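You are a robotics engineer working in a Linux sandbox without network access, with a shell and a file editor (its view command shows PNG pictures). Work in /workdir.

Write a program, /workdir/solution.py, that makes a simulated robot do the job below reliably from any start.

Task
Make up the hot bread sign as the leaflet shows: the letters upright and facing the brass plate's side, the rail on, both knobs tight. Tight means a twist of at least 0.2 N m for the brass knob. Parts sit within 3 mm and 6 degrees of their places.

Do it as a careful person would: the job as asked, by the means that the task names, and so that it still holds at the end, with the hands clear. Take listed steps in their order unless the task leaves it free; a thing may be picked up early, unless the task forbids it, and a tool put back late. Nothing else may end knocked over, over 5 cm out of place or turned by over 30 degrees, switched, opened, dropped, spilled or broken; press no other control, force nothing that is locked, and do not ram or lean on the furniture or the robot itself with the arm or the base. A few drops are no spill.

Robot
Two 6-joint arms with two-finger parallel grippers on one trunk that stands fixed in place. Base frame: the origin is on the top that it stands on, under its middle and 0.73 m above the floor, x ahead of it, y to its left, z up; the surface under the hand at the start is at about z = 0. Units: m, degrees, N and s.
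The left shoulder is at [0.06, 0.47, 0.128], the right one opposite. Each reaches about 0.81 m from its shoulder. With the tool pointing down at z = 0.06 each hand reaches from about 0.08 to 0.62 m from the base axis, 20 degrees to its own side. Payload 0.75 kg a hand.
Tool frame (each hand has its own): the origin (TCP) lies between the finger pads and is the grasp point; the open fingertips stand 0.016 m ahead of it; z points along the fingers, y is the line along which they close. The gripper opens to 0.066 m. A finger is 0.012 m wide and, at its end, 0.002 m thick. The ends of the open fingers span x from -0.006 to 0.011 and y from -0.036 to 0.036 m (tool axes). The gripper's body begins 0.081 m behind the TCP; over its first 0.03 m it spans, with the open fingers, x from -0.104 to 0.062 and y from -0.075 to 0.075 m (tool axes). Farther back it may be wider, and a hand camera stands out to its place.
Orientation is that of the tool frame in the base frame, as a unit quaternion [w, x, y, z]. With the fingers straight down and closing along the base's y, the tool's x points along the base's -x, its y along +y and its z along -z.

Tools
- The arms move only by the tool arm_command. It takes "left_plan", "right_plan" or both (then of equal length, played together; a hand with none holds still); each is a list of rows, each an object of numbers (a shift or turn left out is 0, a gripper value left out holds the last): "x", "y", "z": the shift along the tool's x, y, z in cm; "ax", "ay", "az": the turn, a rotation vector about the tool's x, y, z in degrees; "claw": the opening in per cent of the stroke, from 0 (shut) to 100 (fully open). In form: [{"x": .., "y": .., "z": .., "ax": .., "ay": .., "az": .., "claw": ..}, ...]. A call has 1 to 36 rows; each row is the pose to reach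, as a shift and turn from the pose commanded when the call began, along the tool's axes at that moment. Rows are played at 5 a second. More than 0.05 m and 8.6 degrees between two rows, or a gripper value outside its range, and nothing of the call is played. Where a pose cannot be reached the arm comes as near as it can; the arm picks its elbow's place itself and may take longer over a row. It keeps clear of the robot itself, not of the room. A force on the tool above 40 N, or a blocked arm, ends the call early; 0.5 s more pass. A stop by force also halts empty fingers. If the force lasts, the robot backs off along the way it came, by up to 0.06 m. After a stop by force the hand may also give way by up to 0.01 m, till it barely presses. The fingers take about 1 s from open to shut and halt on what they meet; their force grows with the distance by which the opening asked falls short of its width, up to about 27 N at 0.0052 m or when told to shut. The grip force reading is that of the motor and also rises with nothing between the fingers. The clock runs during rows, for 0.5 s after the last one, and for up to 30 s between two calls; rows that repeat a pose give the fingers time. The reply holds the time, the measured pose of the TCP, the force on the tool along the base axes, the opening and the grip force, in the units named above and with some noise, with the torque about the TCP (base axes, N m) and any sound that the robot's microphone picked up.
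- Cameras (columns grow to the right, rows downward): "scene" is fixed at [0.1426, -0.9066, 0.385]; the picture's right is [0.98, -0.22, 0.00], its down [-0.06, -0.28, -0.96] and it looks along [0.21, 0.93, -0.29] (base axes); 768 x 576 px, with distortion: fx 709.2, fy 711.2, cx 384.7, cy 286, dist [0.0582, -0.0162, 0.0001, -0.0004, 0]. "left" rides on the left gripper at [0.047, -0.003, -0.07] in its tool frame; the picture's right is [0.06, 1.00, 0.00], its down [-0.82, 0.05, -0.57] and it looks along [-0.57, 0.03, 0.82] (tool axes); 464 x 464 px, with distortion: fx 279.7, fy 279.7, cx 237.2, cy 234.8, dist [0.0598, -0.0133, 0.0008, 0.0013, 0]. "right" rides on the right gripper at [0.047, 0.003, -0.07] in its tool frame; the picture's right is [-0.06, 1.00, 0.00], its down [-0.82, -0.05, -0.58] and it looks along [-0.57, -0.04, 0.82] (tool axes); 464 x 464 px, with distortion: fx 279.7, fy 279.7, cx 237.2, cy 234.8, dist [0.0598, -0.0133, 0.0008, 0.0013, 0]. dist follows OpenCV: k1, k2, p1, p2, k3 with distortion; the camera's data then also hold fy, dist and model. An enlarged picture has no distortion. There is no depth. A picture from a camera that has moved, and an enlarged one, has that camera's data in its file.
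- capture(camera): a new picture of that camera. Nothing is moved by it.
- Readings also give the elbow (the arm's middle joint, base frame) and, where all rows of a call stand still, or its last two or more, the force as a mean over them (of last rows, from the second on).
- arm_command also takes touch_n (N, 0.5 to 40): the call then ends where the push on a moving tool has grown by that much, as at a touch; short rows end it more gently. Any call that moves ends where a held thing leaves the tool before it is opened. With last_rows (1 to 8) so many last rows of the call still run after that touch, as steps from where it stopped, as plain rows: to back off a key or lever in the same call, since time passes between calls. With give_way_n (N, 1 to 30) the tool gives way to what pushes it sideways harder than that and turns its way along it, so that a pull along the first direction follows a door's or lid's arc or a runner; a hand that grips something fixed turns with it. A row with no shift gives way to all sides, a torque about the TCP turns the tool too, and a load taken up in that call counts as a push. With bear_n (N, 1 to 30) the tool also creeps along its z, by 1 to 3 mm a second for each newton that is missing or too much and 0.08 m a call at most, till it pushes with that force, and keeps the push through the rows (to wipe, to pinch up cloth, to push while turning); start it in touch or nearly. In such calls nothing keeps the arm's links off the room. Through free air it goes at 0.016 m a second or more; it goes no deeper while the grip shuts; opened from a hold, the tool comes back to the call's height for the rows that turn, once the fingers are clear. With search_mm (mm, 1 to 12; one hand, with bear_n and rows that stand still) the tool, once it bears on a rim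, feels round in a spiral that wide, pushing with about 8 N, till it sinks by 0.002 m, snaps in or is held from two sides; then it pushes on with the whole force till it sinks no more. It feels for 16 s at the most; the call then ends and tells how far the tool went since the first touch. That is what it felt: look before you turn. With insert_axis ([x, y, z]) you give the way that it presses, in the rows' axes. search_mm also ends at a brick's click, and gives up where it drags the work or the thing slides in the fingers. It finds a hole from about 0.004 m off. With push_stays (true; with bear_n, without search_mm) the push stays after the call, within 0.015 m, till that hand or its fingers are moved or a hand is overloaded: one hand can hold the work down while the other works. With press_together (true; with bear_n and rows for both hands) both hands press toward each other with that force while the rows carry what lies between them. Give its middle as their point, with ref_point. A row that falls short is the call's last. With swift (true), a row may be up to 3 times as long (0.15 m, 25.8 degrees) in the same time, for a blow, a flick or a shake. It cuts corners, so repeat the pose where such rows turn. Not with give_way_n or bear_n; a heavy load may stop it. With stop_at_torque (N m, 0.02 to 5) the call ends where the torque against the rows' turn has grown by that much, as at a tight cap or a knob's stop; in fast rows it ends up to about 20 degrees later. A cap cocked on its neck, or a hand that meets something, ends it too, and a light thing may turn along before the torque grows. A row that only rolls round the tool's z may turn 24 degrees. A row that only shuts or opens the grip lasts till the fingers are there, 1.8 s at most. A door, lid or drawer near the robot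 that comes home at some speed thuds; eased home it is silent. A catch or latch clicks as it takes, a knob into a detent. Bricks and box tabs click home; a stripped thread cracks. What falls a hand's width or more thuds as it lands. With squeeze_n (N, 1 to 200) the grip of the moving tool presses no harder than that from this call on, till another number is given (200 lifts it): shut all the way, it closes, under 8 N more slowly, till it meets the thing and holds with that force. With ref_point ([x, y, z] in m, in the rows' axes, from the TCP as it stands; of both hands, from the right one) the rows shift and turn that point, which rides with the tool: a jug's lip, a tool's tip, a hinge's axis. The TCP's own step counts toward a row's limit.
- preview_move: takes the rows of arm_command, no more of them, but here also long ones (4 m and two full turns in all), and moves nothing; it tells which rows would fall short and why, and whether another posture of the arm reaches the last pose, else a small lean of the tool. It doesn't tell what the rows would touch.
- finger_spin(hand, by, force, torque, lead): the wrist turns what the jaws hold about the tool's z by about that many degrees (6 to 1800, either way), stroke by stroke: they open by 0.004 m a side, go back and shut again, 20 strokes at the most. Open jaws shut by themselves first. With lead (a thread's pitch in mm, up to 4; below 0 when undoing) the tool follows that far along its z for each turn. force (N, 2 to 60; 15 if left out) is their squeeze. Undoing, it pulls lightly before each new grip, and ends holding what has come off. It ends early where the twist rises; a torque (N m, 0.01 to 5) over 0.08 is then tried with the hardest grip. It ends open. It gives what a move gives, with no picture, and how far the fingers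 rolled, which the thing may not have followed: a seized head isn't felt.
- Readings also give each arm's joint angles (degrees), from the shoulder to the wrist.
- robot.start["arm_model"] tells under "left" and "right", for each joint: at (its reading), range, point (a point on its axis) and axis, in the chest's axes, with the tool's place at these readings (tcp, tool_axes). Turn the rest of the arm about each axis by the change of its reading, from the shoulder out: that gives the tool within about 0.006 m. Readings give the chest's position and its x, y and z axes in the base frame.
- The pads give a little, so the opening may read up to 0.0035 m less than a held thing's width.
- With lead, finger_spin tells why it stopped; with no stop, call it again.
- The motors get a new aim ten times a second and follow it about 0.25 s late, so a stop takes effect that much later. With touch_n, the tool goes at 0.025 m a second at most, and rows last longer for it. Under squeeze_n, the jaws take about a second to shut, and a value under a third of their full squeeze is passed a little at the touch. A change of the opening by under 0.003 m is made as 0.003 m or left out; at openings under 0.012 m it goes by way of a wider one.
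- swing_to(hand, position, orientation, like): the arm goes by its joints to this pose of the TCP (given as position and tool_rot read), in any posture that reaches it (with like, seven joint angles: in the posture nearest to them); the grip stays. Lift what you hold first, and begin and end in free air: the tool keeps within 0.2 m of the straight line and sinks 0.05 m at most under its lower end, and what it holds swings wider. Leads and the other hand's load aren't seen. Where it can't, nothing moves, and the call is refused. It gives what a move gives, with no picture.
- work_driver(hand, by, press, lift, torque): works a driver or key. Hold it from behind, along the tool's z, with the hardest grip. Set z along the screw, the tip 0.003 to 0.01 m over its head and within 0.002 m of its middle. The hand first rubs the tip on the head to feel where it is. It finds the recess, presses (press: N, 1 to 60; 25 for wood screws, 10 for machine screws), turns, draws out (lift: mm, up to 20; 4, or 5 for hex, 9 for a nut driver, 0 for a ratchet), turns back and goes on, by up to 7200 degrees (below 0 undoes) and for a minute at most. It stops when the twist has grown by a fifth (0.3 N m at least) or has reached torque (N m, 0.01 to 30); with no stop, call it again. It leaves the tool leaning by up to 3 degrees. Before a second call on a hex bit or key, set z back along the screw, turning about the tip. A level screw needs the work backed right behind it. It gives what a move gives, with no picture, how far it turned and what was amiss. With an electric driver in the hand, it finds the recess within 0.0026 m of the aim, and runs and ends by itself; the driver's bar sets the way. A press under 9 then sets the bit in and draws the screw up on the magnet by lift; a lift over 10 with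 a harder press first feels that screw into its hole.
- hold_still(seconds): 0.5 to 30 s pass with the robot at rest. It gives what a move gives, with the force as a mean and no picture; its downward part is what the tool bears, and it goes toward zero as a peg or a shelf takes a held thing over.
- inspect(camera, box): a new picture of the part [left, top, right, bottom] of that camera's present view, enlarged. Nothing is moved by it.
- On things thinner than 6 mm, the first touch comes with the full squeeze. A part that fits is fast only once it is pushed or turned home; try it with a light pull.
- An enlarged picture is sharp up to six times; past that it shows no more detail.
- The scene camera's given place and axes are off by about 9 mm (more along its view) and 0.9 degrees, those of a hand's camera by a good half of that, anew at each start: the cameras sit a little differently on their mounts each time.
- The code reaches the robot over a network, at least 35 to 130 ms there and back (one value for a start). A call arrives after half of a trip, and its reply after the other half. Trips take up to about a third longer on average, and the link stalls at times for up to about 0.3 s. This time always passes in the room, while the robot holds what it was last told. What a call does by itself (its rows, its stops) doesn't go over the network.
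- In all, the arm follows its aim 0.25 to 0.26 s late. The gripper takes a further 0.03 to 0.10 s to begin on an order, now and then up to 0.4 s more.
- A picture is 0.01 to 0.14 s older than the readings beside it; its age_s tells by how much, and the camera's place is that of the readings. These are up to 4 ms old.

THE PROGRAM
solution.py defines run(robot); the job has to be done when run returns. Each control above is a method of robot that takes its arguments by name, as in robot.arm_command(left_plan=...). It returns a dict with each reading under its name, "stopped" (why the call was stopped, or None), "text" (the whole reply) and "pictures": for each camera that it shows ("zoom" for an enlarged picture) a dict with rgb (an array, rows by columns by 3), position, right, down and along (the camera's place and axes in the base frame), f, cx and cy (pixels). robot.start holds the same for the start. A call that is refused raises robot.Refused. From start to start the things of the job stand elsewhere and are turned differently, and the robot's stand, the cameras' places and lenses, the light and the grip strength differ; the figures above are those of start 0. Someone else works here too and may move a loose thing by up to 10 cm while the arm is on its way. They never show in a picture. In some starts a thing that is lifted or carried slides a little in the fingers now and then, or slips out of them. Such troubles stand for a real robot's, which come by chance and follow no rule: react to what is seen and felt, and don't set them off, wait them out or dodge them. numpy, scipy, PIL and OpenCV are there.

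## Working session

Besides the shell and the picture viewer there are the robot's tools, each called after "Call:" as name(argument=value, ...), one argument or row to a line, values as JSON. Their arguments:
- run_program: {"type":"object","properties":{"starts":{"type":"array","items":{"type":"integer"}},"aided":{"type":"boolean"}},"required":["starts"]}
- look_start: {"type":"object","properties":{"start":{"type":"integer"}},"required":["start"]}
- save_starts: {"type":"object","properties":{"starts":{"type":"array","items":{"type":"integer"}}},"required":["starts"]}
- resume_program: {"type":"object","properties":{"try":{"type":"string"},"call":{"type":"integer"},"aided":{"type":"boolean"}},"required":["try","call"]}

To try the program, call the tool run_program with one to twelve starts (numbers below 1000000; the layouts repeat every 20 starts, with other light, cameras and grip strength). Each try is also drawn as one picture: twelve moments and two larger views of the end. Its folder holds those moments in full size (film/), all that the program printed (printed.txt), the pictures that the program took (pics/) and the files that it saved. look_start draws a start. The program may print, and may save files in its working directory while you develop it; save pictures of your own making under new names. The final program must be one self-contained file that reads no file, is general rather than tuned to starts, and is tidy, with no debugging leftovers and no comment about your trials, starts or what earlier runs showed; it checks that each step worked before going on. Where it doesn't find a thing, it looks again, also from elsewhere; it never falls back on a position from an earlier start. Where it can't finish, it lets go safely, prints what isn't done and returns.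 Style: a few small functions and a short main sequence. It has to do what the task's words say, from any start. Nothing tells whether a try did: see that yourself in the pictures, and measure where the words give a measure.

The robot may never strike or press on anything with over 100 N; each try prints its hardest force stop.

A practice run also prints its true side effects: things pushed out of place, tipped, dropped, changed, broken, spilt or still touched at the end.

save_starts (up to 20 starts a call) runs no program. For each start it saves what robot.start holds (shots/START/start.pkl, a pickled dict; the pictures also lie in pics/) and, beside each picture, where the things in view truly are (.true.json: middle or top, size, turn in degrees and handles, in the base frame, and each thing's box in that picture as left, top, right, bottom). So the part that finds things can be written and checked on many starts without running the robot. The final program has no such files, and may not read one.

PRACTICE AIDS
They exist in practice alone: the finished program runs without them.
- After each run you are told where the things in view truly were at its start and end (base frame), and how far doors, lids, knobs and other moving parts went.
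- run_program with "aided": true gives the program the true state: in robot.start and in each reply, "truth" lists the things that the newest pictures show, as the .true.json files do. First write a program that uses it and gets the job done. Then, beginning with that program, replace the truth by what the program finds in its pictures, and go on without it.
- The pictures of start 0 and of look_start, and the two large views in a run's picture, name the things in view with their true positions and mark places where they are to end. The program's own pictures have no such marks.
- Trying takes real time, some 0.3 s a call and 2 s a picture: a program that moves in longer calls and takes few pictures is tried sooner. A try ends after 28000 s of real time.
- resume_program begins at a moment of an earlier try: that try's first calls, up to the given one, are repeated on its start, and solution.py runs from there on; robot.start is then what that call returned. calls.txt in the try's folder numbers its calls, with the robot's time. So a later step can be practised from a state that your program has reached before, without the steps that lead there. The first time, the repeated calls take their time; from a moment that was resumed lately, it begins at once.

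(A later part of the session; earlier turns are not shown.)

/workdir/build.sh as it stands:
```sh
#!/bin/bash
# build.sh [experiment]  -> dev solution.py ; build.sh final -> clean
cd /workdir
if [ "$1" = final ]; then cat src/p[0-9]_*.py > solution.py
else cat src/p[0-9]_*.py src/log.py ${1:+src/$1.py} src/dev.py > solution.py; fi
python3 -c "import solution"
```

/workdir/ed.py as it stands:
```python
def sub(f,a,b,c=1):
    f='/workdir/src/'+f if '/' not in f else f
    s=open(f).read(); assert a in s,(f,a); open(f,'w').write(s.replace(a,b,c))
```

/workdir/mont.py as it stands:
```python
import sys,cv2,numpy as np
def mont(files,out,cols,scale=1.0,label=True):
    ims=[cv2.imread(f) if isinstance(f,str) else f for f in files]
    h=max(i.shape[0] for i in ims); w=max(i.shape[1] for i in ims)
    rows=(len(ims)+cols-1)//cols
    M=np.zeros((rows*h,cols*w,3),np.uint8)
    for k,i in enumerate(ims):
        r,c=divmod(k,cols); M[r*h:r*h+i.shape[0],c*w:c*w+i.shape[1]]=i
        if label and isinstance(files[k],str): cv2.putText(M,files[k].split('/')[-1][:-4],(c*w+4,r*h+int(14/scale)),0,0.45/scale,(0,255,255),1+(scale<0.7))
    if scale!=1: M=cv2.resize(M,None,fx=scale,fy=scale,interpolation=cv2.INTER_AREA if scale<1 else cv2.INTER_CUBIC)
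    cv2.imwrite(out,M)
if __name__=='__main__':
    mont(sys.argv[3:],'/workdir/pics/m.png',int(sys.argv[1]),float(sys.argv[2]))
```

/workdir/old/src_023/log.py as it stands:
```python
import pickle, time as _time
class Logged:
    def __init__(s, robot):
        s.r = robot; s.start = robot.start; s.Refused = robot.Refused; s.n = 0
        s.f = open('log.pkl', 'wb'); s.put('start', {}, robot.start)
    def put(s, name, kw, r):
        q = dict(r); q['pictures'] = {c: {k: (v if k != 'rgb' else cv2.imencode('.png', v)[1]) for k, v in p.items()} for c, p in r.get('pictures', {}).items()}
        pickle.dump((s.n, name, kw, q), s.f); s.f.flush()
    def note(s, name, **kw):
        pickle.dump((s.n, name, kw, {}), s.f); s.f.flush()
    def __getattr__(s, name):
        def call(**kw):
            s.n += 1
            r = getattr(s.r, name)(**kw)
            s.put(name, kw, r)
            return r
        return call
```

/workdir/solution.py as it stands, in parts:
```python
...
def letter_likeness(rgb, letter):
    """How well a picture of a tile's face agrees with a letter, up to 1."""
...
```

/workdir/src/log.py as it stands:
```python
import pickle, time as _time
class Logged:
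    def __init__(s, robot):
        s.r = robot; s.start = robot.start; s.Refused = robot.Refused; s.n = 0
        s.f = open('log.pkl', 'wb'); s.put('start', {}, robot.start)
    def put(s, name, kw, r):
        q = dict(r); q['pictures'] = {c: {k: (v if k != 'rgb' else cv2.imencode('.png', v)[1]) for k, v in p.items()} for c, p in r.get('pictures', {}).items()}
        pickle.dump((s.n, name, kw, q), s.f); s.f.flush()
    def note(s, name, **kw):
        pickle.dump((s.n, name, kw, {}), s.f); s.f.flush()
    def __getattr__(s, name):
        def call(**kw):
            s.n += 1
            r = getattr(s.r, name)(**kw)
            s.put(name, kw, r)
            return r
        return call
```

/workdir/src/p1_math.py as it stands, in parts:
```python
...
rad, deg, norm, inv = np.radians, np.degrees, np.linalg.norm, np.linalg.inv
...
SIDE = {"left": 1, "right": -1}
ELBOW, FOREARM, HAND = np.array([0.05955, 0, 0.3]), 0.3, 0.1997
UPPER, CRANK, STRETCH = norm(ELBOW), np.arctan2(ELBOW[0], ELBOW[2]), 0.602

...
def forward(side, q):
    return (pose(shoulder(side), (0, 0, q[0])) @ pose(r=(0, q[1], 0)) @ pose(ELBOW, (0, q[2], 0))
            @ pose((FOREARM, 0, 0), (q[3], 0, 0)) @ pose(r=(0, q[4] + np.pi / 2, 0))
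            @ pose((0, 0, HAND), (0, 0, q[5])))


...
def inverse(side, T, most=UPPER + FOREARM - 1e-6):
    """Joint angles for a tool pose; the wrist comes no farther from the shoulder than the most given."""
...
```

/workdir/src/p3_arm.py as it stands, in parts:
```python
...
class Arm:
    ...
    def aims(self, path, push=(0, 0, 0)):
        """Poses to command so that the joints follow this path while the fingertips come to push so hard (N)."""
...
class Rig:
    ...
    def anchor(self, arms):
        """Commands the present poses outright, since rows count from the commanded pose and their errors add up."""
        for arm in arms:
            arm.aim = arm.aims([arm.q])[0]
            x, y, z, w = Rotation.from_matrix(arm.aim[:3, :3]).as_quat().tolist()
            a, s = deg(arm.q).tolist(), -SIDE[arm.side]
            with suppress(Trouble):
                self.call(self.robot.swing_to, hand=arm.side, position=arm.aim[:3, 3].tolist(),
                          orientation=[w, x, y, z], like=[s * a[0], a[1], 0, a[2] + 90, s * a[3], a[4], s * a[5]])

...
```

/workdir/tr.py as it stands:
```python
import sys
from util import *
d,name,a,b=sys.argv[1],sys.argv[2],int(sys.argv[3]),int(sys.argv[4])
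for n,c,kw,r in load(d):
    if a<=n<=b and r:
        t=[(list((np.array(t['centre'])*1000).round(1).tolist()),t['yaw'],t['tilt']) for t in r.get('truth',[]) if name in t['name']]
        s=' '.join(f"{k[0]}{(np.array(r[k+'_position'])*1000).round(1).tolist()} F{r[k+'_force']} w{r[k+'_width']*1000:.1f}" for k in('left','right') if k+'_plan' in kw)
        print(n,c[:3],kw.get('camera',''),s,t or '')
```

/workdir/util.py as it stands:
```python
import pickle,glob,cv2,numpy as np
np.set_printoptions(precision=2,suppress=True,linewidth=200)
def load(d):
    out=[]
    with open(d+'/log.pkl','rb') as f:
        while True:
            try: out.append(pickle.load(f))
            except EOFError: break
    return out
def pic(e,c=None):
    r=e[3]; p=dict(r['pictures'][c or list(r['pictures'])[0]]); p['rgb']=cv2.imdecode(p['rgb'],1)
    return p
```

```bash
cd /workdir && cat src/p2_shapes.py; cat > t152.py <<'E'
import util, numpy as np
np.set_printoptions(precision=3, suppress=True, linewidth=200)
L=util.load('runs/029_start152')
for e in L[:9]:
    n,name,kw,r=e
    print(n,name,{k:(v if not k.endswith('plan') else len(v)) for k,v in kw.items()})
    if r: print('   ',r.get('left_position'),r.get('left_joint angles'),r.get('stopped'))
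E
python t152.py
```

```text
# ---------------------------------------------------------------- shapes (sizes in mm)

# Two ways in which the colour may change outward across an edge, each as weights of red, green and blue.
WOOD, HOLE = (-0.2, 0.6, 0.6, -2.0, 1.5, 0.7), (-1.8, 1.3, 0.9, 1.0, -0.3, -1.0)
IVORY, BRASS = (-2.0, -1.0, 4.1, 0.0, -0.7, -0.7), (-0.3, -1.35, 1.8, 0.0, -1.0, 0.0)
DARK, PAPER = (0.5, 0.3, 0.2) * 2, (-0.5, -0.5, -0.3) * 2
POINT, TANGENT, OUTWARD, FACE_A, FACE_B = (slice(k, k + 3) for k in range(0, 15, 3))
TONE = slice(15, 21)


def edge(a, b, outward, faces, tone, step):
    """Samples along an edge. It shows where just one of its two faces looks toward the camera."""
    a, b = np.array(a, float), np.array(b, float)
    count = max(1, round(norm((b - a) / step)))
    points = a + np.outer((np.arange(count) + 0.7) / (count + 0.4), b - a)
    return np.c_[points * MM, np.tile([*(b - a) / norm(b - a), *outward, *faces[0], *faces[1], *tone], (count, 1))]


def mark(corners, normal, tone, step=3, rim=False):
    """A closed outline on a face. A rim shows only where the wall below it does."""
    corners, out = np.array(corners, float), []
    for a, b in zip(corners, np.roll(corners, 1, 0)):
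        outward = np.cross(b - a, normal) / norm(b - a)
        outward *= np.sign(outward @ (a - corners.mean(0)))
        out.append(edge(a, b, outward, (6 * outward - normal if rim else normal, (0, 0, 0)), tone, step))
    return np.vstack(out)


def box(x, y, z):
    return list(product(x, y, z))


def oblong(x, y, z, half_x, half_y):
    return [(x + i * half_x, y + j * half_y, z) for i, j in ((-1, -1), (1, -1), (1, 1), (-1, 1))]


def rings(x, *profile, count=24):
    return [(x + r * np.cos(a), r * np.sin(a), z) for r, z in profile for a in np.arange(count) * 2 * np.pi / count]


class Shape:
    """Convex solids, each given as (corners, tone), and marks on them."""

    def __init__(self, solids, marks=(), step=5):
        self.solids, edges = [], list(marks)
        for corners, tone in solids:
            hull = ConvexHull(corners)
            normals = hull.equations[:, :3]
            self.solids.append(np.unique(hull.equations.round(5), axis=0) * (1, 1, 1, MM))
            for i, k in product(range(len(normals)), range(3)):
                j = hull.neighbors[i, k]
                if i < j and normals[i] @ normals[j] < 0.999:
                    ends = hull.points[np.delete(hull.simplices[i], k)]
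                    edges.append(edge(*ends, normals[i] + normals[j], normals[[i, j]], tone, step))
        self.edges = np.vstack(edges)
        points = self.edges[:, POINT]
        self.points = points[np.unique((points / 0.008).round(), axis=0, return_index=True)[1]]
        self.middle, self.size = (points.min(0) + points.max(0)) / 2, np.ptp(points, axis=0)

    def gaps(self, points):
        """About how far each point is from the shape, up to 0.05 m."""
        out = np.full(points.shape[:-1], 0.05)
        near = (np.abs(points - self.middle) < self.size / 2 + 0.05).all(-1)
        for planes in self.solids if near.any() else ():
            out[near] = np.minimum(out[near], (points[near] @ planes[:, :3].T + planes[:, 3]).max(1))
        return out

    def lying(self, *turns):
        """For each turn, the pose in which the shape lies on the table with its middle over the origin."""
        return [pose((*-apply(T, self.middle)[:2], -apply(T, self.edges[:, POINT])[:, 2].min())) @ T for T in turns]

    def hides(self, points, eye):
        hidden = np.zeros(len(points), bool)
        for planes in self.solids:
            start, end = (p @ planes[:, :3].T + planes[:, 3] + 0.2 * MM for p in (points, eye))
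            crossing = start / (start - end + 1e-12)
            hidden |= np.where(end < start, crossing, 0).max(1) < np.where(end < start, 1, crossing).min(1)
        return hidden


# Each part has x along its length, its front toward -y and its underside at z = 0.
WORD = "PÃOQUENTE"
SLOT_X = [36 * (k - 4) + (11 if k > 2 else -11) for k in range(9)]
RACK_SEATS = [(x, y, z) for y, z in ((-30, 6), (30, 26)) for x in (-46, 0, 46)]
POST_X, BASE_TOP, SLOT_FLOOR, POST_SHOULDER, RAIL_TOP, POST_TIP, REST_TOP = 192, 28, 16, 69.5, 85.5, 96.5, 18

# The letters as lines of x, z pairs.
STROKES = {"A": [(-8, -11, 0, 13, 8, -11), (-5, -4, 5, -4)], "F": [(8, 11, -8, 11, -8, -11), (-8, 0, 5, 0)],
           "N": [(-8, -11, -8, 11, 8, -11, 8, 11)], "P": [(-8, -11, -8, 11, 4, 11, 8, 5, 4, -1, -8, -1)],
           "O": [(0, 11, 6, 8, 9, 0, 6, -8, 0, -11, -6, -8, -9, 0, -6, 8, 0, 11)],
           "T": [(-8, 11, 8, 11), (0, 11, 0, -11)], "U": [(-8, 11, -8, -5, -4, -11, 4, -11, 8, -5, 8, 11)]}
STROKES |= {letter: STROKES[like] + [line] for letter, like, line in (
    ("Ã", "A", (-6, 16, -2, 18, 2, 16, 6, 18)), ("E", "F", (-8, -11, 8, -11)), ("Q", "O", (2, -4, 10, -13)),
    ("R", "P", (1, -1, 8, -12)))}

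BASE = Shape([(box((-212, 212), (-38, 38), (1.4, BASE_TOP)), WOOD)]
             + [(rings(s * POST_X, (7, BASE_TOP), (7, POST_SHOULDER)), BRASS) for s in (-1, 1)]
             + [(rings(s * POST_X, (2.95, POST_SHOULDER), (2.95, 95.3), (1.9, POST_TIP), count=12), BRASS)
                for s in (-1, 1)],
             [mark(oblong(x, 0, BASE_TOP, 16.3, 4.3), (0, 0, 1), DARK) for x in SLOT_X])
RACK = Shape([(box((-74, 74), (-60, 0), (0, 16)), WOOD), (box((-74, 74), (0, 60), (0, 36)), WOOD)])
RACK.edges = RACK.edges[np.abs(RACK.edges[:, 1]) > MM]
TILE = Shape([(box((-16, 16), (-2.8, 2.8), (1.2, 56.8)) + box((-14.8, 14.8), (-4, 4), (1.2, 56.8))
               + box((-14.8, 14.8), (-2.8, 2.8), (0, 58)), IVORY)], step=(2.2, 0.8, 2.2))
RAIL = Shape([(box((-208, 208), (-13, 13), (0, 16)), WOOD)],
             [mark(rings(s * POST_X, (3.6, 8 + 8 * up), count=16), (0, 0, up), HOLE)
              for s, up in product((-1, 1), repeat=2)], step=4)
REST = Shape([(box((-130, 130), (-35, 35), (0, 6)), WOOD)]
             + [(box((110 * s, 124 * s), (-35, 35), (5, REST_TOP)), WOOD) for s in (-1, 1)])
KNOB = Shape([(rings(0, (8, 0), (8, 9)), BRASS),
              (rings(0, (12.6, 8), (12.6, 19.7), (8, 23.8), (4.5, 25.3), (1, 25.8)), BRASS)],
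             [mark(rings(0, (12.05, 20.1)), (0, 0, 1), DARK, 1.7, rim=True), mark(rings(0, (3.6, 0)), (0, 0, -1), DARK)],
             step=1.7)
SHEET = turn(x=60.5)
LEAFLET = Shape([([*apply(SHEET, oblong(0, 151, 0, 210, 151)), (-200, 150, 0), (200, 150, 0)], PAPER)],
                [mark(apply(SHEET, oblong(101 * k - 151.5, y, 0, 48.5, 64)), SHEET[:3, 2], PAPER, step=12)
                 for k, y in product(range(4), (74, 206))], step=12)
FIXTURES = Shape([(rings(0, (50, 0), (50, 45), (34, 105), count=12), DARK),
                  (rings(0, (22, 90), count=8) + rings(-130, (22, 500), count=8), DARK)]
                 + [(np.add(rings(60, (r, 0), (r, z), count=12), (0, y, 0)), DARK)
                    for y in (-470, 470) for r, z in ((104, 14), (60, 170))], step=15)
PALM_PARTS = [box((-30, 30), (-75, 75), (-112, -75)), box((-35, 35), (-38, 38), (-230, -75)),
              box((-108, 0), (-24, 24), (-142, -93)), box((0, 63), (-12, 12), (-92, -66))]
PALM = np.vstack(PALM_PARTS) * MM


def finger_edges(width):
    out = []
    for s in (-1, 1):
        near, far, root, tip, back = ((x, s * (width / MM / 2 + y), z) for x, y, z in (
            (8.68, -0.16, 16), (-1.24, -0.16, 16), (-20.08, 5.11, -35), (8.9, 1.21, 16), (15.91, 17.34, -20)))
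        for a, b, outward, step in ((near, far, (0, -s, 0), 1.2), (far, root, (0, -s, 0), 2.5), (tip, back, (1, 0, 0), 2)):
            out.append(edge(a, b, outward, np.zeros((2, 3)), DARK, step))
    return np.vstack(out)


def finger_corners(width, s):
    corners = np.array([(9, 0, 16), (-1.5, 0, 16), (9, 1.5, 16), (16.5, 18, -21), (16, 3.5, -21), (21, 22, -30),
                        (21, 4.5, -30), (-22, 5.5, -40), (-22, 25, -40), (21, 25, -50), (21, 6, -50),
                        (-32, 8, -70), (-32, 30, -70), (15, 8, -70), (15, 30, -70)]) * MM
    return (corners + (0, width / 2, 0)) * (1, s, 1)


@lru_cache(maxsize=None)
def hand_shape(width):
    fingers = [finger_corners(width, s) / MM for s in (-1, 1)]
    return Shape([(corners, DARK) for corners in fingers + PALM_PARTS], step=8)


# ---------------------------------------------------------------- pictures

# The share of the edge samples in view that lie on an edge, their count, how far the correction x has moved
# them and how sure it is.
Fit = namedtuple("Fit", "share count moved x information")
ROUGH = 0.6 * MM
NO_FIT = Fit(0.0, 0, 0.0, np.zeros(6), np.zeros((6, 6)))


def evidence(fit, chance=0.3):
    return (fit.share - chance) * fit.count


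def merit(fit):
    """The farther a fit lies from what was expected, the better it has to be."""
    return fit.share - min(0.2, 20 * fit.moved)


class View:
    """One picture of a hand camera."""

    def __init__(self, picture):
        self.rgb = picture["rgb"].astype(np.float32)
        self.focal = np.array([picture["f"], picture.get("fy", picture["f"])])
        self.centre = np.array([picture["cx"], picture["cy"]])
        self.dist = picture.get("dist", np.zeros(5))
        axes = np.array([picture["right"], picture["down"], picture["along"]]).T
        self.reading = pose(picture["position"], Rotation.from_matrix(axes).as_matrix())
        self.clear = np.ones(self.rgb.shape[:2], np.uint8)

    def project(self, T, points):
        P = apply(T, points)
        x, y = (P[:, :2] / np.maximum(P[:, 2:], 1e-4)).T
        r = np.minimum(x * x + y * y, 2.0)
        k1, k2, p1, p2, k3 = self.dist
        g = 1 + r * (k1 + r * (k2 + r * k3)) + 2 * (p1 * y.clip(-2, 2) + p2 * x.clip(-2, 2))
        return (np.c_[x * g + p2 * r, y * g + p1 * r] * self.focal + self.centre).clip(-9000, 9000)

    def blank(self, image, T, corners):
        """Zeroes the pixels that a convex body covers, with a margin."""
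        ahead = corners[apply(T, corners)[:, 2] > 0.005]
        if len(ahead):
            outline = cv2.convexHull(self.project(T, ahead).astype(np.int32))
            cv2.fillConvexPoly(image, outline, 0)
            cv2.polylines(image, [outline], True, 0, 6)

    def shows(self, pixels):
        last = np.array(self.clear.shape[::-1]) - 1
        u, v = pixels.clip(0, last).round().astype(int).T
        return (pixels > 3).all(1) & (pixels < last - 3).all(1) & (self.clear[v, u] > 0)

    def colours(self, pixels):
        return cv2.remap(self.rgb, pixels.astype(np.float32), None, cv2.INTER_LINEAR, borderMode=cv2.BORDER_REPLICATE)

    def tints(self):
        """Hue and saturation of each pixel, with the marble top as white."""
        logs = np.log(cv2.GaussianBlur(self.rgb, (0, 0), 1) + 6)
        near = logs[:len(logs) // 3].reshape(-1, 3)
        red, green, blue = np.moveaxis(logs - np.median(near[near[:, 1] >= np.median(near[:, 1])], 0), 2, 0)
        return deg(np.arctan2(green - blue, red - green)), np.hypot(green - blue, red - green) + 1e-6

    def match(self, T, edges, reach):
        """For each edge sample: the best edge pixel across it, the direction across, and how clear it is."""
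        pixels = self.project(T, edges[:, POINT])
        along, out = (self.project(T, edges[:, POINT] + 1e-4 * edges[:, k]) - pixels for k in (TANGENT, OUTWARD))
        along /= norm(along, axis=1, keepdims=True) + 1e-12
        across = along[:, ::-1] * (-1, 1)
        across[(across * out).sum(1) < 0] *= -1
        steps = np.arange(-reach - 2, reach + 2.1, 0.5)
        line = pixels[:, None] + steps[:, None] * across[:, None]
        rgb = sum(self.colours(line + k * along[:, None]) for k in (-1, 0, 1)) / 3
        v = rgb @ edges[:, TONE].reshape(-1, 2, 3).transpose(0, 2, 1)
        rise = (v[:, 3:-1] + v[:, 4:] - v[:, 1:-3] - v[:, :-4]).max(2) / 3
        before, at, after = rise[:, :-2], rise[:, 1:-1], rise[:, 2:]
        strength = np.minimum(at / (rgb[:, 3:-3].mean(2) + 12), 0.25) * ((at >= before) & (at > after))
        best = np.arange(len(edges)), (strength * np.exp(-0.5 * (steps[3:-3] / reach) ** 2)).argmax(1)
        fine = 0.25 * (after - before)[best] / np.maximum((2 * at - before - after)[best], 1e-6)
        offset = steps[3:-3][best[1]] + fine.clip(-0.5, 0.5)
        return pixels + offset[:, None] * across, across, ((strength[best] - 0.02) / 0.06).clip(0, 1)

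    def fit(self, edges, prior, cov, x, reaches):
        """Pulls the pose twist(x) @ prior onto the picture."""
        stiffness = inv(cov)
        for reach in reaches:
            seen = edges[self.shows(self.project(twist(x) @ prior, edges[:, POINT]))]
            if len(seen) < 10:
                return NO_FIT
            hits, across, clarity = self.match(twist(x) @ prior, seen, reach)

            def gaps(y):
                return ((self.project(twist(y) @ prior, seen[:, POINT]) - hits) * across).sum(1)

            r, step = gaps(x), np.zeros(6)
            J = np.array([(gaps(x + d) - r) / 1e-5 for d in np.eye(6) * 1e-5]).T
            for softness in (1, 0.5, 0.3, 0.25):
                weight = 0.5 * clarity / (1 + ((r + J @ step) / max(softness * reach, 1.0)) ** 2) ** 2
                information = (J.T * weight) @ J
                step = -np.linalg.solve(information + stiffness, J.T @ (weight * r) + stiffness @ x)
            x = x + step
        expected = apply(prior, seen[:, POINT])
        found = clarity * (np.abs(r + J @ step) < np.maximum(1.2, ROUGH * self.focal[0] / expected[:, 2]))
        crosswise = np.abs(seen[:, TANGENT][:, 0]) < 0.7
        share = min(found.mean(), found[crosswise].mean() + 0.25 if crosswise.sum() > 9 else 1) - 0.002 * x @ stiffness @ x
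        return Fit(share, len(seen), norm(apply(twist(x), expected) - expected, axis=1).mean(), x, information)

    def search(self, outline, prior, cov, scatter):
        """Fits an outline, a function of the pose, from as many guesses as their scatter calls for."""
        edges = outline(prior)
        pixels = self.project(prior, edges[:, POINT])
        seen = self.shows(pixels)
        if seen.sum() < 10:
            return NO_FIT
        guesses = np.random.default_rng(0).normal(size=(120, 6)) @ np.linalg.cholesky(scatter).T
        guesses[0] = 0
        blur = np.mean([norm(self.project(twist(x) @ prior, edges[seen, POINT]) - pixels[seen], axis=1)
                        for x in guesses[1:9]])
        thinned = edges[::1 + seen.sum() // 200]
        best = max((self.fit(thinned, prior, cov, x, (10, 6, 3) if blur > 3 else (5, 3))
                    for x in guesses[:1 + int(blur**2 / 4)]), key=evidence)
        for reach in (32, 20, 12) if blur > 6 else ():
            best = max(best, self.fit(thinned, prior, cov, best.x, (reach, reach, 10, 6, 3)), key=evidence)
        return self.fit(outline(twist(best.x) @ prior), prior, cov, best.x, (4, 3, 2))
0 start {}
    [0.3532, 0.0291, 0.2175] [56.4, 50.5, 0.0, 10.7, 0.1, 119.6, 56.3] None
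1 swing_to {'hand': 'left', 'position': [0.35190808612862384, 0.031039436049496993, 0.23459803209050342], 'orientation': [0.006031846912531448, 0.0010111147077642788, 0.9999308664652298, -0.010042746634580428], 'like': [56.352059162336914, 48.451125236345156, 0, 14.853800714718915, 0.07139182334815543, 117.42604815342752, 56.26994673286964]}
    [0.3535, 0.0291, 0.2175] [56.4, 50.4, 0.0, 10.8, 0.0, 119.6, 56.3] None
2 swing_to {'hand': 'right', 'position': [0.3193299304556609, -0.3383469759100005, 0.28392940145122364], 'orientation': [0.006133023532005898, -0.0009757613214948196, 0.9999805058653736, 0.0006494624170218881], 'like': [27.08917206671236, -11.866293268625911, 0, 93.47963477227326, -0.255117465087692, 98.90111014967687, 26.936237826950176]}
    [0.3535, 0.0291, 0.2175] [56.4, 50.4, 0.0, 10.8, 0.0, 119.6, 56.3] None
3 arm_command {'right_plan': 10}
    [0.3535, 0.0291, 0.2175] [56.4, 50.4, 0.0, 10.8, 0.0, 119.6, 56.3] None
4 swing_to {'hand': 'right', 'position': [0.26087156246268195, -0.48846701894320066, 0.3047394119382946], 'orientation': [0.009509885577094677, -0.0010102668673375279, 0.9999542278744032, 0.00028912501350825115], 'like': [-5.38772047204704, -27.93198139612585, 0, 102.515085934528, 0.14074464321957217, 105.19957645686965, -5.465153676548762]}
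    [0.3535, 0.0291, 0.2175] [56.4, 50.4, 0.0, 10.8, 0.0, 119.5, 56.3] None
5 arm_command {'left_plan': 2}
    [0.3492, 0.0351, 0.23] [56.4, 53.4, 0.0, 1.9, 0.0, 125.0, 56.3] None
6 swing_to {'hand': 'left', 'position': [0.34779006224810627, 0.03722201008554588, 0.2466012854234025], 'orientation': [0.008851819310847933, -5.423634755666622e-06, 0.9998786378434764, -0.012820095543567382], 'like': [56.38888853658819, 44.27079180991514, 0, 20.377454210882917, -0.03485459716595967, 115.606048845725, 56.37389479400202]}
    [0.3489, 0.036, 0.2302] [56.4, 53.4, 0.0, 1.9, 0.0, 125.2, 56.3] None
7 arm_command {'left_plan': 4}
    [0.3492, 0.0352, 0.227] [56.4, 53.4, 0.0, 2.5, -0.1, 124.8, 56.3] None
8 arm_command {'right_plan': 4}
    [0.3492, 0.0352, 0.227] [56.4, 53.4, 0.0, 2.5, -0.1, 124.8, 56.3] None
```

```bash
cd /workdir && cat > t_starts.py <<'E'
import util, glob, pickle, numpy as np
seen={}
for d in sorted(glob.glob('runs/*_start*')):
    s=d.split('start')[1]
    try: e=pickle.load(open(d+'/log.pkl','rb'))
    except Exception: continue
    if e[3].get('t',0)>0: continue
    seen[s]=e[3]
for d in glob.glob('shots/*/start.pkl'):
    seen[d.split('/')[1]]=pickle.load(open(d,'rb'))
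P=np.array([r[s+'_position']+r[s+'_joint angles'] for r in seen.values() for s in ('left','right')]); P[:,1]=abs(P[:,1])
np.set_printoptions(precision=3, suppress=True, linewidth=200)
print(len(seen)); print(P.min(0)); print(P.max(0)); print(P[np.argsort(P[:,6])[:10]])
E
python t_starts.py; grep -n "DROP tile" -A60 runs/029_start145/dev.txt | cut -c1-220 | grep -v "sees base\|settle\|PUSH" | head -50; ls runs/029_start145/p*png
```

```text
92
[  0.268   0.003   0.203 -33.2   -14.7     0.     10.7    -0.2    85.4   -33.1  ]
[  0.432   0.67    0.345  63.8    50.5     0.     99.3     0.3   119.6    63.7  ]
[[  0.353   0.029   0.217  56.4    50.5     0.     10.7     0.1   119.6    56.3  ]
 [  0.353   0.034   0.219  56.1    44.7     0.     22.      0.1   114.2    56.   ]
 [  0.352   0.036   0.218  56.     42.7     0.     25.7     0.1   112.3    55.9  ]
 [  0.352   0.038   0.218  55.9    41.9     0.     27.3     0.    111.7    55.9  ]
 [  0.29    0.003   0.219  63.8    41.7     0.     27.6     0.    111.7    63.7  ]
 [  0.288   0.036   0.267  62.3    35.2     0.     29.6     0.    116.     62.2  ]
 [  0.352   0.041   0.218  55.8    40.2     0.     30.5     0.1   110.2    55.7  ]
 [  0.352   0.044   0.22   55.6    39.2     0.     32.      0.    109.7    55.6  ]
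 [  0.352   0.043   0.218  55.7    39.2     0.     32.2     0.    109.4    55.6  ]
 [  0.29    0.007   0.218  63.6    39.1     0.     32.5     0.1   109.3    63.5  ]]
168:331 DROP tile [149.8 -0.6 26. ] [11.9 -0. -150. ]
169-331 let go at [-28.1 -152.1 25.9] [11.9 -0. -61.5] [(0.0077, [5.9, -16.7, -2.0])]
170-338 recognise tile 1 True 1.00/97 [100. -28. 0.] [0. 0. 0.]
171-343 recognise tile 2 True 0.95/94 0.99/94 [68.6 -41.3 -4.9] [88. 13. 104.7]
175-357 recognise tile 3 True 0.97/94 0.93/94 0.97/100 [69.2 -42.7 2.3] [90.1 -0.6 105.9]
176-360 l sees tile 0.94/97 d[0.3 -0.2 -0.1] [-0.2 -0.2 0.8] -> [69.2 -42.7 2.2] [89.9 -1.3 105.8]
177-364 l sees tile 0.95/97 d[-0.1 -0.1 0.2] [-0.1 -0. 0.3] -> [69.2 -42.6 2.2] [89.8 -1.6 105.7]
178-365 MEET tile [69.2 -42.6 2.2] [-89.8 1.6 -74.3] {'right': ('[0. -14. 25.7] [-90. 90. 0.]', array([61., 5., -2., 27., 49., -40.])), 'left': ('[-1.3 0. 50.5] [180. 0. 180.]', array([-57., -2., 5., -30., 51., -46.]))} 
179-370 r sees tile 0.99/94 d[-0.1 1.5 0.5] [-0.9 -0.1 0.1] -> [69.4 -42.6 2.5] [-90.8 1.7 -74.2]
180-372 r sees tile 0.76/94 0.93/94 d[0.4 -1.2 -0.8] [2.4 -0.8 -0.1] -> [68.9 -43.2 1.5] [-88.4 1.6 -73.4]
182-381 r sees tile 0.98/83 d[-0. -0.9 0.2] [-0.4 0.2 -0.8] -> [25.9 0. 14.5] [89.6 0.8 -89.9]
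183-389 l sees tile 0.91/72 d[-0.9 0.1 -0.8] [-0. -0.1 0.3] -> [25.9 0. 14.5] [89.6 0.6 -89.9]
184-391 l sees tile 0.87/73 d[-0. -0.5 0. ] [-0.2 -0.1 0.1] -> [25.9 -0. 14.4] [89.5 0.5 -89.9]
186-394 let go at [-24.9 -52.2 235.5] [-44.9 -0.1 89. ] [(0.0308, [2.8, 3.7, -5.0])]
189-403 l sees tile 0.99/73 d[-0. 0.7 0.1] [0.4 0.1 -0. ] -> [-1.3 0.7 50.4] [-179.6 -0.1 -180. ]
191-405 l MISSES base 0.50/12 0.82/13 -> [302.9 -24.2 0. ] [-0. -0. -88.5]
192-405 l sees tile 1.00/73 d[0.1 0. -0.1] [-0. -0. -0.] -> [-1.4 0.7 50.4] [-179.6 -0. -180. ]
195-407 let go at [-27.2 -122. 1.4] [0.2 -0. -1.6] [(0.008, [3.0, -7.8, 14.1])]
196-410 l sees tile 0.98/98 d[1.1 0.5 -0.1] [-0.2 -0.2 -0.5] -> [180.3 -0.9 -0. ] [-0.2 -0.2 -90.5]
197-410 ROUTE tile N from [180.3 -0.9 -0. ] [-0.2 -0.2 -90.5] stops 0 to [304.1 -71.1 16. ] [-0. -0. -88.5] {'right': '[1.3 -0. 50.5] [180. 0. -0.]'} 0.0
198-416 r sees tile 0.89/98 d[0.8 0.2 -0.4] [-0. 0.2 0. ] -> [180.4 -1.1 -0.1] [-0.3 -0. -90.5]
199-418 r sees tile 0.98/98 d[0.1 -0.2 -0.1] [0. 0.1 0. ] -> [180.3 -1.1 -0.1] [-0.3 0.1 -90.5]
201-423 r sees tile 0.98/70 d[0.3 1.1 1.2] [0.8 -0.6 0. ] -> [-1.3 -1.1 49.2] [-179.2 0.6 -0. ]
204-429 r sees tile 0.85/69 d[0.2 0. 0.5] [-0. 0.1 -0. ] -> [-1.1 -1.1 48.8] [-179.2 0.5 0. ]
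207-432 r sees tile 0.93/69 d[0.1 0. 0.3] [0. 0.3 -0. ] -> [-1.1 -1.1 48.5] [-179.2 0.2 0. ]
211-435 let go at [47.5 -0.5 15.8] [0.1 0. 0.1] [(0.008, [1.2, 1.0, 8.8])]
212-438 r sees tile 1.00/77 d[0.7 -0.2 0.3] [-0.1 -0. -0. ] -> [47.1 -0. 16.2] [-0. 0. -0.]
213-444 END real 726 cpu 117
runs/029_start145/p015_01_170.png
runs/029_start145/p088_02_100.png
runs/029_start145/p092_03_32.png
runs/029_start145/p092_04_32.png
runs/029_start145/p092_05_32.png
runs/029_start145/p092_06_32.png
runs/029_start145/p092_07_32.png
runs/029_start145/p092_08_32.png
runs/029_start145/p098_09_32.png
runs/029_start145/p098_10_32.png
runs/029_start145/p098_11_32.png
runs/029_start145/p098_12_32.png
runs/029_start145/p098_13_32.png
runs/029_start145/p098_14_32.png
runs/029_start145/p361_15_32.png
runs/029_start145/p365_16_32.png
```

```bash
cd /workdir && export OMP_NUM_THREADS=1 && python mont.py 2 4 runs/029_start145/p361_15_32.png runs/029_start145/p365_16_32.png && ./build.sh final && cp solution.py fin.py && python - <<'E'
import fin, cv2, numpy as np, glob
for f in sorted(glob.glob('runs/029_start*/p[2-9]*_32.png')):
    im=cv2.imread(f)[...,::-1].astype(np.float32)
    print(f, max((round(float(fin.letter_likeness(im,l)),2),l) for l in fin.STROKES), round(float(fin.letter_likeness(im,'N')),2))
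E
python tr.py runs/029_start145 "N" 330 444 | awk 'NR%4==1' | head -30
```

```text
runs/029_start140/p401_15_32.png (-0.01, 'U') -0.07
runs/029_start140/p405_16_32.png (0.01, 'Q') -0.03
runs/029_start140/p452_17_32.png (0.64, 'U') 0.52
runs/029_start140/p458_18_32.png (0.08, 'A') 0.06
runs/029_start140/p462_19_32.png (0.12, 'F') -0.0
runs/029_start140/p468_20_32.png (0.94, 'P') 0.52
runs/029_start141/p334_16_32.png (0.53, 'T') 0.15
runs/029_start141/p338_17_32.png (0.95, 'T') 0.13
runs/029_start143/p427_16_32.png (0.02, 'U') -0.1
runs/029_start143/p431_17_32.png (-0.02, 'F') -0.1
runs/029_start143/p486_18_32.png (0.93, 'E') 0.4
runs/029_start143/p492_19_32.png (0.1, 'U') 0.02
runs/029_start143/p496_20_32.png (0.19, 'F') 0.07
runs/029_start143/p502_21_32.png (0.65, 'E') 0.4
runs/029_start145/p361_15_32.png (0.95, 'N') 0.95
runs/029_start145/p365_16_32.png (0.91, 'N') 0.91
runs/029_start147/p395_16_32.png (-0.05, 'P') -0.06
runs/029_start147/p399_17_32.png (0.0, 'T') -0.07
runs/029_start147/p434_18_32.png (-0.02, 'A') -0.06
runs/029_start147/p438_19_32.png (-0.02, 'T') -0.07
runs/029_start147/p442_20_32.png (-0.04, 'P') -0.07
runs/029_start147/p446_21_32.png (-0.03, 'T') -0.07
runs/029_start147/p481_22_32.png (-0.06, 'U') -0.07
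runs/029_start147/p485_23_32.png (-0.05, 'T') -0.07
runs/029_start147/p489_24_32.png (-0.02, 'A') -0.06
runs/029_start147/p493_25_32.png (-0.02, 'T') -0.06
runs/029_start149/p422_16_32.png (-0.08, 'T') -0.12
runs/029_start149/p426_17_32.png (-0.08, 'T') -0.12
runs/029_start149/p467_18_32.png (-0.1, 'T') -0.12
runs/029_start149/p471_19_32.png (-0.09, 'T') -0.13
runs/029_start149/p475_20_32.png (-0.09, 'Q') -0.12
runs/029_start149/p479_21_32.png (-0.08, 'T') -0.13
runs/029_start149/p520_22_32.png (-0.09, 'T') -0.1
runs/029_start149/p524_23_32.png (-0.08, 'T') -0.12
runs/029_start149/p528_24_32.png (-0.1, 'T') -0.13
runs/029_start149/p532_25_32.png (-0.08, 'T') -0.12
runs/029_start151/p438_16_32.png (-0.01, 'U') -0.02
runs/029_start151/p442_17_32.png (0.01, 'F') -0.1
runs/029_start151/p481_18_32.png (0.08, 'U') -0.05
runs/029_start151/p485_19_32.png (-0.07, 'F') -0.13
runs/029_start151/p489_20_32.png (0.05, 'U') -0.06
runs/029_start151/p493_21_32.png (-0.02, 'U') -0.09
runs/029_start151/p532_22_32.png (0.08, 'Ã') 0.03
runs/029_start151/p536_23_32.png (-0.03, 'T') -0.12
runs/029_start151/p540_24_32.png (-0.03, 'E') -0.08
runs/029_start151/p544_25_32.png (-0.02, 'F') -0.08
runs/029_start156/p465_16_32.png (0.64, 'U') 0.52
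runs/029_start156/p469_17_32.png (0.93, 'P') 0.52
runs/029_start156/p506_18_32.png (0.6, 'U') 0.46
runs/029_start156/p510_19_32.png (0.93, 'P') 0.46
runs/029_start156/p545_20_32.png (0.59, 'U') 0.46
runs/029_start156/p549_21_32.png (0.92, 'P') 0.46
330 arm  l[145.0, 2.0, 105.5] F[1.1, -2.5, 6.2] w7.7 
334 hol   
338 cap left  
342 swi   
346 cap right  
350 cap right  
354 arm  l[190.5, 123.5, 218.1] F[-4.3, 11.9, -4.9] w65.8 
358 arm  l[193.9, 99.7, 213.4] F[-5.2, 14.2, -8.3] w65.8 
362 arm  l[188.8, 98.2, 215.9] F[6.6, -15.8, 5.5] w65.8 
366 arm  l[257.0, 499.7, 299.2] F[10.4, 0.7, 6.4] w65.8 
370 cap right  
374 arm  r[89.0, -35.9, 25.3] F[-1.5, -7.3, 8.1] w38.1 
378 arm  r[90.3, -36.3, 25.4] F[0.4, -5.0, -0.3] w30.8 
382 arm  r[89.4, -42.4, 201.7] F[-0.3, 0.3, -8.7] w30.8 
386 arm  r[253.1, 5.2, 276.4] F[6.1, 10.0, -1.0] w30.8 
390 arm  l[246.6, 62.5, 287.2] F[1.8, 0.4, 6.2] w25.9 
394 arm  l[245.9, 36.4, 266.3] F[-0.5, 2.1, -0.4] w8.0 
398 swi   
402 arm  l[180.8, 1.9, 110.5] F[1.9, -3.1, 6.2] w8.0 
406 arm  l[181.4, 1.5, 53.5] F[1.5, -3.1, 5.5] w8.0 
410 cap left  
414 arm  r[176.1, -4.4, 201.9] F[-6.7, -24.1, -9.4] w25.9 
418 cap right  
422 arm  r[175.5, -3.3, 118.8] F[-0.2, -1.4, -10.0] w8.0 
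426 swi   
430 arm  r[297.6, -72.2, 89.6] F[0.3, 3.6, 6.6] w8.0 
434 arm  r[298.4, -71.4, 76.9] F[1.6, 4.1, 6.8] w8.0 
438 cap right  
442 arm  r[298.8, -74.2, 201.8] F[-0.7, -0.5, -9.6] w36.0 
```

View /workdir/pics/m.png

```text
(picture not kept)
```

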